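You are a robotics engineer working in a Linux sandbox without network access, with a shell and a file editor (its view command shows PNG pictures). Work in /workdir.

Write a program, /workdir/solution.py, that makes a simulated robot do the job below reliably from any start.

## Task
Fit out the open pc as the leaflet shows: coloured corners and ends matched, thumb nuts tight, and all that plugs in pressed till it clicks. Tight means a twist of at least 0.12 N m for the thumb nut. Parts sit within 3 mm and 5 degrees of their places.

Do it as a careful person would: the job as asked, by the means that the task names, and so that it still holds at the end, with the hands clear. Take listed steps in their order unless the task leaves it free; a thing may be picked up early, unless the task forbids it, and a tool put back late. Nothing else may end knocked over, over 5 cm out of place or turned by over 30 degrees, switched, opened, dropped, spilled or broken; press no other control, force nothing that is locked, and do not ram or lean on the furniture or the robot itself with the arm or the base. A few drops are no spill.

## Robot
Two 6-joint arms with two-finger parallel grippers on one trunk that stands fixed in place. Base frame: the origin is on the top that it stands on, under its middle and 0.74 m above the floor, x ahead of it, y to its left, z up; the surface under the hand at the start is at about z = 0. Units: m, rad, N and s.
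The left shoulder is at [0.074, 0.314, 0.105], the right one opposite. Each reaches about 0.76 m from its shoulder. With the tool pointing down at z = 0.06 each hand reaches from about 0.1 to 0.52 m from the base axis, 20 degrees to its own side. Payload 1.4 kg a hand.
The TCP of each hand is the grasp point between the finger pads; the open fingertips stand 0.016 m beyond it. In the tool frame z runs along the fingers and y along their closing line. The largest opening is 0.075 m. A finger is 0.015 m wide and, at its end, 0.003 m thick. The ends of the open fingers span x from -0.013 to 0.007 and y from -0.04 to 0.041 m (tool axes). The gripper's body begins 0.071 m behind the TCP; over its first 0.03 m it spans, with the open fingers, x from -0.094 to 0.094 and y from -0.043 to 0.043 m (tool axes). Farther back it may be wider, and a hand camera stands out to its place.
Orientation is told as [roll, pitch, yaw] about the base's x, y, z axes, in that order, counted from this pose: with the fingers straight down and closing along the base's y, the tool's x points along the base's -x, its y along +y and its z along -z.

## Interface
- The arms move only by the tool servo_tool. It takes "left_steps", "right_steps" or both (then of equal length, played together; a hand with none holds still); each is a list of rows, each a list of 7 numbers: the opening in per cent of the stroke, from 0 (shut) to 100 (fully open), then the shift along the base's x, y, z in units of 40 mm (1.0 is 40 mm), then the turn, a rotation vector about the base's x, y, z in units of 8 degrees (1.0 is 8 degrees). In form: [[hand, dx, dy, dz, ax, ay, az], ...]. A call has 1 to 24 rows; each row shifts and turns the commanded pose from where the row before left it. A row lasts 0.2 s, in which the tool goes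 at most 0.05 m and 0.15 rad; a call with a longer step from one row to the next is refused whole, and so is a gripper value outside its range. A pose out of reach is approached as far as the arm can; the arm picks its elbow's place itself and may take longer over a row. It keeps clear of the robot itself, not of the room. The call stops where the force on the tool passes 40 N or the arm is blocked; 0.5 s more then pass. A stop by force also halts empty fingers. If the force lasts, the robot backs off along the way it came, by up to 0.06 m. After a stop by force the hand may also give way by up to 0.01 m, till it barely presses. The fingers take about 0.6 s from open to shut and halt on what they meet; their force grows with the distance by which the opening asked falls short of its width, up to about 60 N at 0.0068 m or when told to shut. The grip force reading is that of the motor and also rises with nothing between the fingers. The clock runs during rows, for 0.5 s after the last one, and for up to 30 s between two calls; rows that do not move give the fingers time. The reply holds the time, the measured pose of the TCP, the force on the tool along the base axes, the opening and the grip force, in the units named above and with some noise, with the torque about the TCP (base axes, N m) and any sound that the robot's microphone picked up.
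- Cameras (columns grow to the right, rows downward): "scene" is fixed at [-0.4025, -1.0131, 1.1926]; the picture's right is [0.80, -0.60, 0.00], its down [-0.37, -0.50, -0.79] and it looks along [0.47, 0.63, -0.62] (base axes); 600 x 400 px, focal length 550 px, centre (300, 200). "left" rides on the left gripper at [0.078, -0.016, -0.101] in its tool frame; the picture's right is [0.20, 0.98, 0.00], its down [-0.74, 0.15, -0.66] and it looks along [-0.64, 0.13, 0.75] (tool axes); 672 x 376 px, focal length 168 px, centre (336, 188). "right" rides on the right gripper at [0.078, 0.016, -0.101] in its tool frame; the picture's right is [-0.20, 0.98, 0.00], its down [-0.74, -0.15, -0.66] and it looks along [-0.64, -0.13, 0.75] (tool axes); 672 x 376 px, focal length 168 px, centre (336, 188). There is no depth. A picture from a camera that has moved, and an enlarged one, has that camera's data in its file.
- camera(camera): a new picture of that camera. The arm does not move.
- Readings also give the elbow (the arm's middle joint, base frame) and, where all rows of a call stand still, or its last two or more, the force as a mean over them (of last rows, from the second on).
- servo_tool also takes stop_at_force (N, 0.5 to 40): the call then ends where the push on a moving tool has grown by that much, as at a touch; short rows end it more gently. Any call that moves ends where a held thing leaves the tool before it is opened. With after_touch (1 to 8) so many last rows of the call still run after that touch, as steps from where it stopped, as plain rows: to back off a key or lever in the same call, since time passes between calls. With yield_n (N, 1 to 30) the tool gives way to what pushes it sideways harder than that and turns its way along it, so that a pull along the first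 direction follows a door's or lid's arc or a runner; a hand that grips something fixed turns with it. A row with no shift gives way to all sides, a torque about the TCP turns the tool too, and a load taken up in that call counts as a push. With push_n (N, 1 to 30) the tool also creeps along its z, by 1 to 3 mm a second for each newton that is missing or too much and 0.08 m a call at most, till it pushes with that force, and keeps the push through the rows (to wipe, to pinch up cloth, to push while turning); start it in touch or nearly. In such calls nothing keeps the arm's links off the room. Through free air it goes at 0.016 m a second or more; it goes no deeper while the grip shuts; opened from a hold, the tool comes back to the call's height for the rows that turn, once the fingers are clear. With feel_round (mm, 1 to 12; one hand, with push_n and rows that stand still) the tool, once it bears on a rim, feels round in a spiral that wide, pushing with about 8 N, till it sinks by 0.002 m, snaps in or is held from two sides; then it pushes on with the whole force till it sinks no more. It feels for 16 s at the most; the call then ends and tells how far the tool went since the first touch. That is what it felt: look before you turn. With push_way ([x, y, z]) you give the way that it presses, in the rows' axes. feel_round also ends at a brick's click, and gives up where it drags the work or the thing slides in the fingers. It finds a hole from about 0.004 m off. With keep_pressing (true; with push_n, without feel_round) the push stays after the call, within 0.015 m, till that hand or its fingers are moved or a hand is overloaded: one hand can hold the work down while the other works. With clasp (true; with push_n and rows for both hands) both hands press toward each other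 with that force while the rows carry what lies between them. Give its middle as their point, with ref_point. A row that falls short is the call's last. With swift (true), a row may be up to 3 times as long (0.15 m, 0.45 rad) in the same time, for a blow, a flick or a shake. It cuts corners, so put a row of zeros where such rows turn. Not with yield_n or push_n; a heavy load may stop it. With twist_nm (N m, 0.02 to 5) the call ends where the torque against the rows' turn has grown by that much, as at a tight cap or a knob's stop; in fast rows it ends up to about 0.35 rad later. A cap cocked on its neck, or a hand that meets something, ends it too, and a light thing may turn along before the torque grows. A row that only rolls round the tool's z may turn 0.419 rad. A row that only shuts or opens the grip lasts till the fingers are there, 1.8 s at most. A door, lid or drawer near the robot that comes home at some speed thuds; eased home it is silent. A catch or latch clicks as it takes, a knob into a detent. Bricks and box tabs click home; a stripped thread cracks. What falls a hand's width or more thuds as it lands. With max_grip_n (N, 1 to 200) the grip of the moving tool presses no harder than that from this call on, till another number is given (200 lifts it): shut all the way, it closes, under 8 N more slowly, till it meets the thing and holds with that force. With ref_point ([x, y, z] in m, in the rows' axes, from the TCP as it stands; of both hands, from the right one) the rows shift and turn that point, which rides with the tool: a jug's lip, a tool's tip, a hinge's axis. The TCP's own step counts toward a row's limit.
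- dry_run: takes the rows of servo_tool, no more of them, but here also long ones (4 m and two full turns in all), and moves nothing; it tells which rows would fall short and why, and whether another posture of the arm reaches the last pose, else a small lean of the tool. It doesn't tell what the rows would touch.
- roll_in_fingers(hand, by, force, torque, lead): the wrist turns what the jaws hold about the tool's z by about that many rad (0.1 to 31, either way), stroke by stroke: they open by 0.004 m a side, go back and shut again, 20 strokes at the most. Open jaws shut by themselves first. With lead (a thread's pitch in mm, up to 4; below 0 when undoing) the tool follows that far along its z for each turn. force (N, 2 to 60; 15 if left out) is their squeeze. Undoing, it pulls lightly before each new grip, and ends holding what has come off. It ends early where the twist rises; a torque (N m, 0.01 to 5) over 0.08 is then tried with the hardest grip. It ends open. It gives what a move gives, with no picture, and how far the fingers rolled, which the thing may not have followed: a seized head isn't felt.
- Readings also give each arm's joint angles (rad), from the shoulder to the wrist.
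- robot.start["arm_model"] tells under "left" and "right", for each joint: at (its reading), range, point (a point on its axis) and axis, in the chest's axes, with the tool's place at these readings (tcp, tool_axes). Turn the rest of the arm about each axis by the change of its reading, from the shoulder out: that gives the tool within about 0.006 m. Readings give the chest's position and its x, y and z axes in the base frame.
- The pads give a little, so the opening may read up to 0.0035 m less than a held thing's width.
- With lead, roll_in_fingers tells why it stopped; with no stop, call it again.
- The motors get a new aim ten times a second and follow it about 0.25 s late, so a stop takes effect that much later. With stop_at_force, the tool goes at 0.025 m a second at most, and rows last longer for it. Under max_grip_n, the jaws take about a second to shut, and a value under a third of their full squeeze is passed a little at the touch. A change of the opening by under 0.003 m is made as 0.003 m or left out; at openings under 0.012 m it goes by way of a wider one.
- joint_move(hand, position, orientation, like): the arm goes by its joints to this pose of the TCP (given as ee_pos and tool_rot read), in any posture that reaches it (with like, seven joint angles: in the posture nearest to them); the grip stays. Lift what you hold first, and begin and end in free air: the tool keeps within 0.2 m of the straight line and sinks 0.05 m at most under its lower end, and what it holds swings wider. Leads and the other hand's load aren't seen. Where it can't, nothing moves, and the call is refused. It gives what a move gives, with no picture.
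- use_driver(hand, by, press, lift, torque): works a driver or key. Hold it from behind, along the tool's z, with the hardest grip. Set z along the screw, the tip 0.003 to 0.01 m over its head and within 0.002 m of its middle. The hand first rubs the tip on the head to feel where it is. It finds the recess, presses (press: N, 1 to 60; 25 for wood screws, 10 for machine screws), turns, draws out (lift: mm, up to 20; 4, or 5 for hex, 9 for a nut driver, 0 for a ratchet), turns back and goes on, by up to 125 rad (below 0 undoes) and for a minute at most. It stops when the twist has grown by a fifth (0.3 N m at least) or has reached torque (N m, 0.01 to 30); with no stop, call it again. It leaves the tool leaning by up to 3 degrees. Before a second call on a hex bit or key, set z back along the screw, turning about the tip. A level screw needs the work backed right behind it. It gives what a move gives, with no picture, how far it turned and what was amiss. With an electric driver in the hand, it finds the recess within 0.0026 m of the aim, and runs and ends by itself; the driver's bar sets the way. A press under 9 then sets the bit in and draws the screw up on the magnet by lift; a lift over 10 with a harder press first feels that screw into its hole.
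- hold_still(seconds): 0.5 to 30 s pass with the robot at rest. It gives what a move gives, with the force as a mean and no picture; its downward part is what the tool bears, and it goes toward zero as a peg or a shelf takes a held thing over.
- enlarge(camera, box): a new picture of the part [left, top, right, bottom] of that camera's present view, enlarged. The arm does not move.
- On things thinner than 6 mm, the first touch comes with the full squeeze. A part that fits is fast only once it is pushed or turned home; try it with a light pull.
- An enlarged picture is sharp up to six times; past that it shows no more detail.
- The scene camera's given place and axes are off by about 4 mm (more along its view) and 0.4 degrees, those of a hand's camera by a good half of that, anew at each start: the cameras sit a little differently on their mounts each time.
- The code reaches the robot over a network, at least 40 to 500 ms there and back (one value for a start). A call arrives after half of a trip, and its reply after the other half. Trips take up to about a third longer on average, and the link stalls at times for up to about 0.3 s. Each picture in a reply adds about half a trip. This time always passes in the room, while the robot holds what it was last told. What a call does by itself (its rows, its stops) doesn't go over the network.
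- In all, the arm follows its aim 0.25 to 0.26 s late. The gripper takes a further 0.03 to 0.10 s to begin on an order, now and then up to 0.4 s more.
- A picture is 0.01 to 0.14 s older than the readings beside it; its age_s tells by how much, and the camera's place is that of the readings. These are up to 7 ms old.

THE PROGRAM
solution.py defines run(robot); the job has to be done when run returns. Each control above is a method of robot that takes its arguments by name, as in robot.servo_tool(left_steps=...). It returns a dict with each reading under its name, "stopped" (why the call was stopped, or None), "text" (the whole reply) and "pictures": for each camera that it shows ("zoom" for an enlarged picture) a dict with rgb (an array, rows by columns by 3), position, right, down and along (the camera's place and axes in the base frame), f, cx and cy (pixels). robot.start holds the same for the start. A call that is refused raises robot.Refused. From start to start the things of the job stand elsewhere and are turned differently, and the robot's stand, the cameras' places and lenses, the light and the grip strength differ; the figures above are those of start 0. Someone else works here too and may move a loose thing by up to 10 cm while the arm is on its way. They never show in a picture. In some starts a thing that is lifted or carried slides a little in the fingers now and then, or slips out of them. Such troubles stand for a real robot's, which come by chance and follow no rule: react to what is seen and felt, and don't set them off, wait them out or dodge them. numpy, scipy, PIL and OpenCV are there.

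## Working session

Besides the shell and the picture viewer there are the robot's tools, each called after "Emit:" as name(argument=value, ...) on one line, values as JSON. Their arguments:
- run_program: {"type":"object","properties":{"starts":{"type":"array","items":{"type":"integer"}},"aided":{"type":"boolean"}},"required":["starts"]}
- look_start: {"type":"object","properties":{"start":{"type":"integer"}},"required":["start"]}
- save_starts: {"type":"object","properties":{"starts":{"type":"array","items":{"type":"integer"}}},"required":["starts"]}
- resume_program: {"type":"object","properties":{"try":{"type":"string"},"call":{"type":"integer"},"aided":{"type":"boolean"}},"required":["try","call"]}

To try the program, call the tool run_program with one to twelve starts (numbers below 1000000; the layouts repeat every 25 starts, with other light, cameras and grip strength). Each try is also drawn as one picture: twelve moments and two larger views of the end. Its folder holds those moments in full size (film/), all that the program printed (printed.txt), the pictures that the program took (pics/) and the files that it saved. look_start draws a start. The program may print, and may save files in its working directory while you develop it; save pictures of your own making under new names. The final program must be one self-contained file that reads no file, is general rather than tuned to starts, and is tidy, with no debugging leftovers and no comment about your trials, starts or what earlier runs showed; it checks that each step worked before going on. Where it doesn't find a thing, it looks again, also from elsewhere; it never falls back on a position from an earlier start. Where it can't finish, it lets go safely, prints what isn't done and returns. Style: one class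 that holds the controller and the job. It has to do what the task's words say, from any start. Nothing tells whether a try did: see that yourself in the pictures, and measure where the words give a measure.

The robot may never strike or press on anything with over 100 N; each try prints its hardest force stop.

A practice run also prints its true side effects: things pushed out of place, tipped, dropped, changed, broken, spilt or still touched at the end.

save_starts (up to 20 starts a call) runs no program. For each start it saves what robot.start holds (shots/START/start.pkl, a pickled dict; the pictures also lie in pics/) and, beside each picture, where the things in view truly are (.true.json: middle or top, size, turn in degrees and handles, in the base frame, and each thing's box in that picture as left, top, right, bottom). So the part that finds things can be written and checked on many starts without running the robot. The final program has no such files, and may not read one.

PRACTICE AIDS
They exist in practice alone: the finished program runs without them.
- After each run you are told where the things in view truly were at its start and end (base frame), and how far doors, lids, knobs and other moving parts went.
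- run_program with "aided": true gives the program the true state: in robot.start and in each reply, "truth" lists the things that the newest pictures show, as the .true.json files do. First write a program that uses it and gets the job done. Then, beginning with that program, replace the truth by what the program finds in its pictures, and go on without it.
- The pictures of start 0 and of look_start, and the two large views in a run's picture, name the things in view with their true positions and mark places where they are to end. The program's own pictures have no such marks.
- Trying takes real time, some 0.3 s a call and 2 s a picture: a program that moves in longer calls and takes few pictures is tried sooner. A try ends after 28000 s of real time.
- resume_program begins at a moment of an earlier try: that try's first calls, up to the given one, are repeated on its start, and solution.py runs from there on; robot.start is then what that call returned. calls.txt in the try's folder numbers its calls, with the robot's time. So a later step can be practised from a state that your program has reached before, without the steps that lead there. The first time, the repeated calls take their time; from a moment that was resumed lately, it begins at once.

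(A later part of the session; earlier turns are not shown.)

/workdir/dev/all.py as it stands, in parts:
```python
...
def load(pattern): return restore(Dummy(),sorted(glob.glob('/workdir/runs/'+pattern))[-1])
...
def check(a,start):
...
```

```bash
cd /workdir; cat src/h_calib.py src/i_find.py exp/dev.py exp/s2.py dev/all.py mk.sh
```

```text
    # ------------------------------------------------------------ getting to know the robot and the room

    def wake(self):
        """Lifts both hands away from the table and learns how their cameras sit and see."""
        self.chart()
        for arm in self.arms:
            ready = self.posture(arm, 0, 0.24, 0.24, 0.45)
            self.glide(arm, [arm.joints + [0, -0.3, 0.2, 0, 0, 0], ready])
            self.anchor(arm)
            self.note(self.robot.hold_still(seconds=1.0))
            whole = self.robot.camera(camera=arm.name)["pictures"][arm.name]
            arm.given_mount = arm.mount = inverse(chain(arm.side, arm.joints).tool) @ camera_pose(whole)

    def sweep(self, arm, headings):
        """Pictures of the table from a ring of high postures; they also tell its colour."""
        views = []
        for heading in headings:
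            self.travel(arm, self.posture(arm, heading, 0.24, 0.24, 0.45), rest=1)
            views += self.panorama(arm)
        self.park(arm)
        arm.white = table_colour(views)
        return [Record(**{**vars(view), "white": arm.white}) for view in views]

    def panorama(self, arm):
        return [self.picture(arm, arm.lens.size * [column, 0.25], 2) for column in (0.28, 0.72)]

    def survey(self, places, stops):
        """Pictures that show these places on the table from several sides."""
        options = []
        for arm in self.arms:
            joints = self.viewpoints(arm, self.random.choice(places, 3000), (0.22, 0.42))[:250]
            options += [(arm, q) for q in joints[self.room(arm, joints, arm.opening, arm.load, False) > 0.03]]
        eyes = np.array([self.links(arm, joints).tool @ arm.mount for arm, joints in options])
        lens = self.arms[0].lens
        local = apply(inverse(eyes), places)
        pixels = project(lens, local) / lens.size
        framed = (np.abs(pixels[..., 0] - 0.5) < 0.45) & (np.abs(pixels[..., 1] - 0.22) < 0.2)
        sight = eyes[:, None, :3, 3] - places
        worth = framed * np.minimum(1, 0.3 * unit(sight)[..., Z] / np.maximum(local[..., Z], 0.1))
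        known = relief(self.scene(), 0 * self.ground)
        for share in (0.1, 0.2, 0.35, 0.5):
            worth *= room_over(known, places + share * sight) >= 0
        need, chosen = np.ones(len(places)), []
        for _ in range(stops):
            best = int(np.argmax(worth @ need))
            chosen.append(options[best])
            need *= 1 - 0.7 * worth[best]
            worth *= np.minimum(1, length(eyes[:, :3, 3] - eyes[best, :3, 3]) / 0.12)[:, None]
        views = []
        for arm in self.arms:
            goals = [joints for owner, joints in chosen if owner is arm]
            if goals:
                self.park(self.other(arm))
                views += [view for _ in self.tour(arm, goals) for view in self.panorama(arm)]
        return views

    def tour(self, arm, goals):
        """Visits these joint angles, the nearest first, and pauses at each that can be reached."""
        while goals:
            waypoints = self.route(arm, goals.pop(np.abs(np.array(goals) - arm.joints).max(1).argmin()))
            if waypoints:
                self.glide(arm, waypoints, rest=2)
                yield

    def find_pc(self, views):
        """Finds the PC roughly, from its large green board."""
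        boards = []
        for view in views:
            tone = tones(view.rgb, view.white)
            green = cv2.morphologyEx(np.uint8((tone[..., 1] < -0.25) & (tone[..., 2] < -0.12)), cv2.MORPH_CLOSE,
                                     np.ones((7, 7)))
            rows, columns = np.nonzero(green[::4, ::4])
            boards.append(on_level(view, 4.0 * np.c_[columns, rows], 0.012))
        cells = np.int32((np.concatenate(boards)[:, :2] - MAP_LOW) / 0.01)
        cells = cells[(cells >= 0).all(1) & (cells < MAP_SIZE // 5).all(1)]
        seen = np.zeros(MAP_SIZE // 5, np.float32)
        seen[cells[:, 0], cells[:, 1]] = 1
        crowd = cv2.GaussianBlur(cv2.blur(seen, (19, 19)), (0, 0), 2)
        middle = np.r_[MAP_LOW + (np.array(np.unravel_index(crowd.argmax(), crowd.shape)) + 0.5) * 0.01, 0]
        best = Record(found=0)
        for heading in (0, 0.2, -0.2, 0.4, -0.4, 0.6, -0.6):
            guess = pose(spin(Z, heading), middle - spin(Z, heading) @ [0, 0.04, 0])
            for view in sorted(views, key=lambda v: -shown(v, apply(guess, self.pc.shape.skin)))[:3]:
                result = fit([view], self.pc.shape, guess, doubt(3, 14), view.own[:1], rounds=5)
                best = max(best, result, key=lambda r: r.found)
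            if best.found > 0.3:
                self.pc.pose = pose(spin(Z, math.atan2(best.pose[1, 0], best.pose[0, 0])), best.pose[:3, 3] * [1, 1, 0])
                return
        raise Trouble("the PC was not found")

    def calibrate(self):
        """Looks at the PC from all round to learn how far the readings are off."""
        unknown = box("any", (-400, 500), (-1500, 1500), (0, 90)) + box("any", (125, 500), (-1500, 1500), (0, 300))
        self.levels = relief([(body(unknown), self.pc.pose)], self.ground)
        sightings, tips = [], []
        for arm in self.arms:
            distance = length(self.pc.pose[:3, 3] - shoulder(arm.side))
            options = self.viewpoints(arm, np.tile(self.pc.pose[:3, 3], (4000, 1)), (0.18, max(0.3, distance - 0.1)))[:200]
            options = options[self.room(arm, options, arm.opening) > 0.03]
            chosen = [options[0]]
            while len(chosen) < 10:
                spread = length((options[:, None] - np.array(chosen)) * [2.5, 2, 1.5, 1.5, 1.5, 0.6]).min(1)
                chosen.append(options[spread.argmax()])
            for _ in self.tour(arm, chosen):
                view = self.look_at(arm, apply(self.pc.pose, 0.8 * self.pc.shape.skin))
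                unsure = 1 if sum(seen.arm is arm for seen, *_ in sightings) < 3 else 0.15
                spread = about(inverse(view.pose) @ self.pc.pose, doubt(3, 14)) + doubt(1, 10)
                result = home_in(view, self.pc.shape, self.pc.pose, unsure * spread, view.own, self.random)
                if result.found > 0.32:
                    sightings.append((view, inverse(view.pose) @ result.pose, result.information))
                if len(chosen) % 3 == 0:
                    tips.append(self.look_at(arm, apply(self.tool(arm), [[0, y, 0] for y in (-0.045, 0.045)]), 0.012))
                if len(sightings) > 1:
                    self.adjust(sightings, tips if not chosen else [])
            self.park(arm)
        self.adjust(sightings, tips)
        if min(sum(view.arm is arm for view, *_ in sightings) for arm in self.arms) < 5:
            raise Trouble("the PC could not be seen well enough")

    def adjust(self, sightings, tips):
        """Fits the stand's lean, the PC's place, the joints' offsets and the cameras' mounts to what was seen."""
        mounts = []
        for arm in self.arms:
            own = [Record(**{**vars(view), "pose": arm.given_mount}) for view in tips if view.arm is arm]
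            result = fit(own, fingers_shape(round(arm.width, 4)), np.eye(4), doubt(0.3, 2.5), rounds=5)
            if result.found > 0.2:
                mounts.append((arm, inverse(arm.given_mount) @ result.pose, root(result.information, doubt(0.3, 0.3))))
        weights = [root(information, doubt(0.05, 0.25)) for *_, information in sightings]
        start = self.pc.pose
        spreads = np.r_[0.015, 0.015, 0.004, 0.1, 0.05, 0.05, np.tile([0.04] * 6 + [0.004] * 3 + [0.0025] * 3, 2)]

        def misfit(values):
            self.stand = pose(exp_rot([*values[:2], 0]), [0, 0, values[2]])
            self.pc.pose = start @ pose(spin(Z, values[3]), [*values[4:6], 0])
            out = [values / spreads]
            for arm, own in zip(self.arms, values[6:].reshape(2, 12)):
                arm.offsets, arm.mount = own[:6], nudged(arm.given_mount, own[6:])
                mine = [k for k, (view, *_) in enumerate(sightings) if view.arm is arm]
                if mine:
                    tools = self.links(arm, np.array([sightings[k][0].joints for k in mine])).tool
                    steps = gap(tools @ arm.mount @ np.array([sightings[k][1] for k in mine]), self.pc.pose)
                    out += [weights[k] @ step for k, step in zip(mine, steps)]
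            return np.concatenate(out + [weight @ gap(arm.mount @ seen, np.eye(4)) for arm, seen, weight in mounts])

        misfit(least_squares(misfit, 0 * spreads, x_scale=spreads, loss="soft_l1", f_scale=3, max_nfev=30).x)

    # ------------------------------------------------------------ finding the things

    def workable(self, points):
        """Which of these points lie on the work area around the PC and within an arm's reach."""
        x, y, _ = np.moveaxis(apply(inverse(self.pc.pose), points), -1, 0)
        return ((points[..., X] > 0) & (points[..., X] < 0.69) & (np.abs(y) < 0.52)
                & (np.hypot(points[..., X] - 0.06, np.abs(points[..., Y]) - 0.3) < 0.66))

    def work_area(self, spacing):
        """Places on the table of the work area that nothing known covers."""
        places = np.array([(x, y, 0) for x in np.arange(0.01, 0.7, spacing) for y in np.arange(-0.9, 0.95, spacing)])
        places = places[self.workable(places)]
        return places[room_over(relief(self.scene(), self.fixtures), places + 3 * MM * UP) > 0]

    def prepare(self, views, without=()):
        """Gives each view a sketch in which the known things are entered."""
        for view in views:
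            view.sketch = sketch(view)
            cover(view.sketch, view.own + self.scene(without) + [(fixtures_shape(), np.eye(4))])
        return views

    def find_leaflets(self, views):
        """Finds the leaflet behind the PC and its neighbour."""
        shape = leaflet_shape()
        for beside in (0, -0.665):
            guess = self.pc.pose @ pose(position=[0.17, beside, 0])
            foot = apply(guess, [[x, y, 1.7 * x] for x in (0, 0.04) for y in np.linspace(-0.25 - beside / 2, 0.25, 5)])
            best = sorted(views, key=lambda view: -shown(view, foot))[:8]
            seen = max((fit(best, shape, guess @ pose(position=[x, y, 0]), doubt([0.2, 0.5, 1.2], [7, 9, 0.3]),
                            self.scene(), 3, 60) for x in np.linspace(-0.03, 0.03, 4) for y in np.linspace(-0.04, 0.04, 5)),
                       key=lambda result: result.found)
            self.things.append(Record(kind=None, shape=shape,
                                      pose=seen.pose if seen.found > 0.25 else guess @ pose(position=[-0.035, 0, 0])))

    def take_stock(self, first_views):
        """Looks over the work area and enters the parts, their holders and whatever else stands there."""
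        for view in first_views:
            view.tool = self.links(view.arm, view.joints).tool
            view.pose, view.own[0] = view.tool @ view.arm.mount, (view.own[0][0], view.tool)
        views = self.survey(self.work_area(0.03), 12) + first_views
        return self.read_stock(views)

    def read_stock(self, views):
        self.find_leaflets(views)
        self.prepare(views)
        outside = lambda points: self.workable(points) & (
            np.abs(apply(inverse(self.pc.pose), points)[:, :2]) > self.pc.shape.high[:2]).any(1)
        wanted = [kind for kind in self.kinds for _ in kind.seats]
        for kind in sorted(wanted, key=lambda k: SEARCH_ORDER.index(k.marks[0])) + holder_kinds():
            seen = detect(views, kind, outside, self.scene(), self.random)
            self.things.append(Record(kind=kind, shape=kind.shape, pose=seen and seen.pose, seat=None, seen=seen))
            for view in views if seen else []:
                cover(view.sketch, [(kind.shape, seen.pose)])
        self.map_clutter(views)
        return views

    def map_clutter(self, views):
        """Raises the ground outside the work area, and inside it where unknown things stand."""
        cells = np.stack(np.meshgrid(*[np.arange(0, n, 2) for n in MAP_SIZE], indexing="ij"), -1)
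        places = np.dstack([MAP_LOW + (cells + 1) * CELL, 0 * cells[..., 0]])
        heights = np.where(self.workable(places) | (np.abs(places[..., Y]) < 0.25), 0, 0.09)
        free = self.workable(places) & (room_over(relief(self.scene(), self.fixtures), places + 6 * MM * UP, 9) > 8 * MM)
        heights[free] = clutter([view.sketch for view in views], places[free])
        heights = cv2.morphologyEx(np.float32(heights), cv2.MORPH_OPEN, np.ones((2, 2)))
        heights = cv2.morphologyEx(heights, cv2.MORPH_CLOSE, np.ones((3, 3)))
        self.ground = np.maximum(self.fixtures, np.kron(heights, np.ones((2, 2), np.float32)))
        self.chart()

# ---- development harness
import pickle as _pk, time as _tm, os as _os, sys as _sys, resource as _rs
np.set_printoptions(precision=1, suppress=True, linewidth=200)
class Counter:
    def __init__(s, robot, n=0): s.r=robot; s.n=n; s.start=robot.start; s.Refused=robot.Refused; s.t=0; s.truth={}
    def __getattr__(s, k):
        f=getattr(s.r,k)
        def call(**a):
            s.n+=1; r=f(**a); s.t=r.get('time_s',s.t)
            return r
        return call
def save(a, name):
    r=a.robot; a.robot=None; lv=a.levels; a.levels=None
    for k in a.kinds+[t.kind for t in a.things if t.kind]: k.shape.templates={}
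    _pk.dump((a.__dict__, r.n), open(f'state_{r.n}_{name}.pkl','wb')); a.robot=r; a.levels=lv
def restore(robot, path):
    d,n=_pk.load(open(path,'rb')); a=Assembler.__new__(Assembler); a.__dict__=d; a.robot=Counter(robot,n); a.chart(); return a
def plot(a, name='map.png'):
    im=relief(a.scene(),a.ground)[...,0]/1e4; im=cv2.applyColorMap(np.uint8(np.clip(np.sqrt(im/.1),0,1)*255),cv2.COLORMAP_TURBO)
    y=int((a.pc.pose[1,3]-MAP_LOW[1])/CELL); cv2.imwrite(name,im[90:460,max(0,y-290):y+290][::-1,::-1])
def keep_views(a):
    rs=a.read_stock
    def f(views):
        del a.read_stock; a.views=views; save(a,'views'); del a.views; return rs(views)
    a.read_stock=f

def run(robot):
    a=Assembler(Counter(robot)); keep_views(a)
    a.wake(); views=[v for arm in a.arms for v in a.sweep(arm,(0.6,-0.1,-0.8))]
    a.find_pc(views); a.calibrate(); views=a.take_stock(views); plot(a); save(a,'stock')
    print('pc',a.pc.pose[:2,3]*1e3,'cpu',round(_tm.process_time()),'MB',_rs.getrusage(0).ru_maxrss>>10,' '.join('%s %.2f'%(t.kind.name[:4],t.seen.merit if t.seen else 0) for t in a.things if t.kind))
import glob,sys,pickle,json,os,time
exec(compile(''.join(open(f).read() for f in sorted(glob.glob('/workdir/src/*.py')))+open('/workdir/exp/dev.py').read(),'/tmp/all.py','exec'))
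open('/tmp/all.py','w').write(''.join(open(f).read() for f in sorted(glob.glob('/workdir/src/*.py')))+open('/workdir/exp/dev.py').read())
class Dummy: start=None; Refused=Exception
def load(pattern): return restore(Dummy(),sorted(glob.glob('/workdir/runs/'+pattern))[-1])
def draw(view,scene,most=3000,im=None,gamma=0.7,spacing=3,col=(255,0,255)):
    im=(255*(view.rgb/255.)**gamma).astype(np.uint8) if im is None else im
    for p in outline(view,[(s,inverse(view.pose)@f) for s,f in scene],most,spacing).pixels: im[int(p[1]),int(p[0])]=col
    return im
def grid(ims,cols=3,name='/tmp/b.png',sc=1):
    ims=list(ims)
    while len(ims)%cols: ims.append(0*ims[0])
    im=np.vstack([np.hstack(ims[i:i+cols]) for i in range(0,len(ims),cols)])
    cv2.imwrite(name,(im if sc==1 else cv2.resize(im,None,fx=sc,fy=sc,interpolation=cv2.INTER_AREA))[...,::-1])
def truth(start):
    T=[]
    for f in glob.glob(f'/workdir/shots/{start%25}/pics/*.true.json'):
        T+=[t for t in json.load(open(f))['things'] if not any(u['name']==t['name'] and u['centre']==t['centre'] for u in T)]
    return T
def check(a,start):
    T=truth(start); out=[]; P=[t for t in a.things if t.kind and t.pose is not None]
    A=[];B=[]
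    for t in P:
        c=[u['centre'] for u in T if u['name'].endswith(t.kind.name)]; m=apply(t.pose,t.shape.middle)
        if c and length(np.array(c)-m).min()<.05: A.append(m); B.append(c[length(np.array(c)-m).argmin()])
    A=np.array(A);B=np.array(B); s=least_squares(lambda x:(apply(pose(spin(Z,x[0]),[x[1],x[2],0]),A)-B).ravel(),[0,0,0],loss='soft_l1',f_scale=.003).x; W=pose(spin(Z,s[0]),[s[1],s[2],0])
    for t in a.things:
        if not t.kind: out.append('leaf%s'%np.round((inverse(a.pc.pose)@t.pose)[:2,3]*1e3)); continue
        if t.pose is None: out.append(t.kind.name[:4]+' NONE'); continue
        c=[u['centre'] for u in T if u['name'].endswith(t.kind.name)]; m=apply(W@t.pose,t.shape.middle); e=length(np.array(c)-m).min()*1e3 if c else 999
        if 'holder' in t.kind.name: out.append('%s %d'%(t.kind.name[:4],math.atan2(t.pose[1,0],t.pose[0,0])/DEG)); continue
        if e>7 or t.seen.merit<.15: out.append('%s %.2f %s'%(t.kind.name[:4],t.seen.merit,'%.0f'%e if e<30 else np.round(m*1e3)))
    print(start,' | '.join(out))
#!/bin/sh
cd /workdir; cat src/*.py exp/dev.py $1 > solution.py; python3 -m py_compile solution.py && python3 -m pyflakes solution.py 2>/dev/null | grep -v "imported but" | head
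```

```bash
cd /workdir; cat > /tmp/c.py <<'E'
exec(open('/workdir/dev/all.py').read())
for s in (1,2,7,11,12,17):
    a=load(f'020_start{s}/state_*_stock.pkl'); check(a,s)
E
python3 /tmp/c.py; ls runs; ls runs/020_start1 pics; cat shots/0/pics/000_scene.true.json | python3 -c "
import json,sys
for t in json.load(sys.stdin)['things']: print({k:v for k,v in t.items() if k not in ('box','box_px')})"
```

```text
1 leaf[173.  26.] | leaf[ 175. -668.] | slot -15 | pegg -94
2 leaf[185.  -0.] | leaf[ 168. -673.] | smal 0.44 [ 186. -156.   11.] | grap 0.20 [508.  92.  14.] | proc 0.19 [ 260. -154.   23.] | thum NONE | slot -6 | pegg -89
7 leaf[181.  -0.] | leaf[ 163. -664.] | slot 3 | pegg -91
11 leaf[179.  51.] | leaf[ 167. -663.] | case 0.35 [256.  38.  34.] | proc 0.14 2 | thum 0.40 [187. 131.   7.] | slot 0 | pegg -89
12 leaf[166.  38.] | leaf[ 166. -663.] | smal 0.32 8 | proc 0.19 [272. -88.  23.] | slot 0 | pegg -91
17 leaf[172.  38.] | leaf[ 166. -667.] | smal 0.15 3 | slot -6 | pegg -91
002_start1
003_start0
004_start0
005_start0
006_start0
007_start0
008_start0
009_start0
009_start2
009_start5
010_start13
010_start6
010_start8
011_start8
012_start14
013_start0
013_start1
013_start12
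013_start18
013_start3
013_start8
014_start0
015_start0
015_start1
016_start0
017_start0
017_start1
018_start11
019_start0
019_start1
019_start11
019_start3
020_start1
020_start11
020_start12
020_start17
020_start2
020_start7
pics:

runs/020_start1:
calls.txt
film
film.png
map.png
pics
printed.txt
solution.py
state_118_stock.pkl
state_118_views.pkl
{'name': 'processor', 'centre': [0.266, -0.085, 0.023], 'size': [0.038, 0.038, 0.005], 'yaw': -94.0, 'tilt': 0, 'foot_top_z': [0.02, 0.025]}
{'name': 'large heat sink', 'centre': [0.41, -0.112, 0.018], 'size': [0.09, 0.09, 0.035], 'yaw': -90.0, 'tilt': 0, 'foot_top_z': [0.0, 0.035]}
{'name': 'white case fan', 'centre': [0.254, -0.191, 0.036], 'size': [0.056, 0.056, 0.015], 'yaw': -94.0, 'tilt': 90, 'foot_top_z': [0.008, 0.064]}
{'name': 'power supply', 'centre': [0.502, -0.119, 0.028], 'size': [0.05, 0.085, 0.055], 'yaw': -2.0, 'tilt': 0, 'foot_top_z': [0.0, 0.055]}
{'name': 'thumb nut', 'centre': [0.201, 0.102, 0.008], 'size': [0.017, 0.017, 0.038], 'yaw': 88.0, 'tilt': 83, 'foot_top_z': [-0.003, 0.018]}
{'name': 'thumb nut', 'centre': [0.42, -0.264, 0.008], 'size': [0.017, 0.017, 0.038], 'yaw': -79.0, 'tilt': 83, 'foot_top_z': [-0.003, 0.018]}
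{'name': 'thumb nut', 'centre': [0.107, 0.056, 0.008], 'size': [0.017, 0.017, 0.038], 'yaw': -118.0, 'tilt': 83, 'foot_top_z': [-0.003, 0.018]}
{'name': 'small heat sink', 'centre': [0.383, -0.207, 0.01], 'size': [0.03, 0.03, 0.02], 'yaw': -91.0, 'tilt': 0, 'foot_top_z': [0.0, 0.02]}
{'name': 'memory module', 'centre': [0.212, 0.428, 0.029], 'size': [0.132, 0.007, 0.036], 'yaw': -93.0, 'tilt': 0, 'foot_top_z': [0.011, 0.047]}
{'name': 'memory module', 'centre': [0.256, 0.425, 0.029], 'size': [0.132, 0.007, 0.036], 'yaw': -93.0, 'tilt': 0, 'foot_top_z': [0.011, 0.047]}
{'name': 'graphics card', 'centre': [0.352, 0.421, 0.043], 'size': [0.133, 0.018, 0.065], 'yaw': -93.0, 'tilt': 0, 'foot_top_z': [0.01, 0.075]}
{'name': 'network card', 'centre': [0.573, 0.384, 0.006], 'size': [0.076, 0.018, 0.057], 'yaw': 8.0, 'tilt': 90, 'foot_top_z': [-0.006, 0.018]}
{'name': 'disk drive', 'centre': [0.4, 0.418, 0.046], 'size': [0.1, 0.01, 0.075], 'yaw': -93.0, 'tilt': 0, 'foot_top_z': [0.009, 0.083]}
{'name': 'disk drive', 'centre': [0.445, 0.415, 0.046], 'size': [0.1, 0.01, 0.075], 'yaw': -93.0, 'tilt': 0, 'foot_top_z': [0.009, 0.083]}
{'name': 'plus key cap', 'centre': [0.424, -0.331, 0.006], 'size': [0.018, 0.037, 0.012], 'yaw': -82.0, 'tilt': 0, 'foot_top_z': [0.0, 0.012]}
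{'name': 'num lock key cap', 'centre': [0.348, -0.334, 0.006], 'size': [0.018, 0.018, 0.012], 'yaw': -108.0, 'tilt': 0, 'foot_top_z': [0.0, 0.012]}
```

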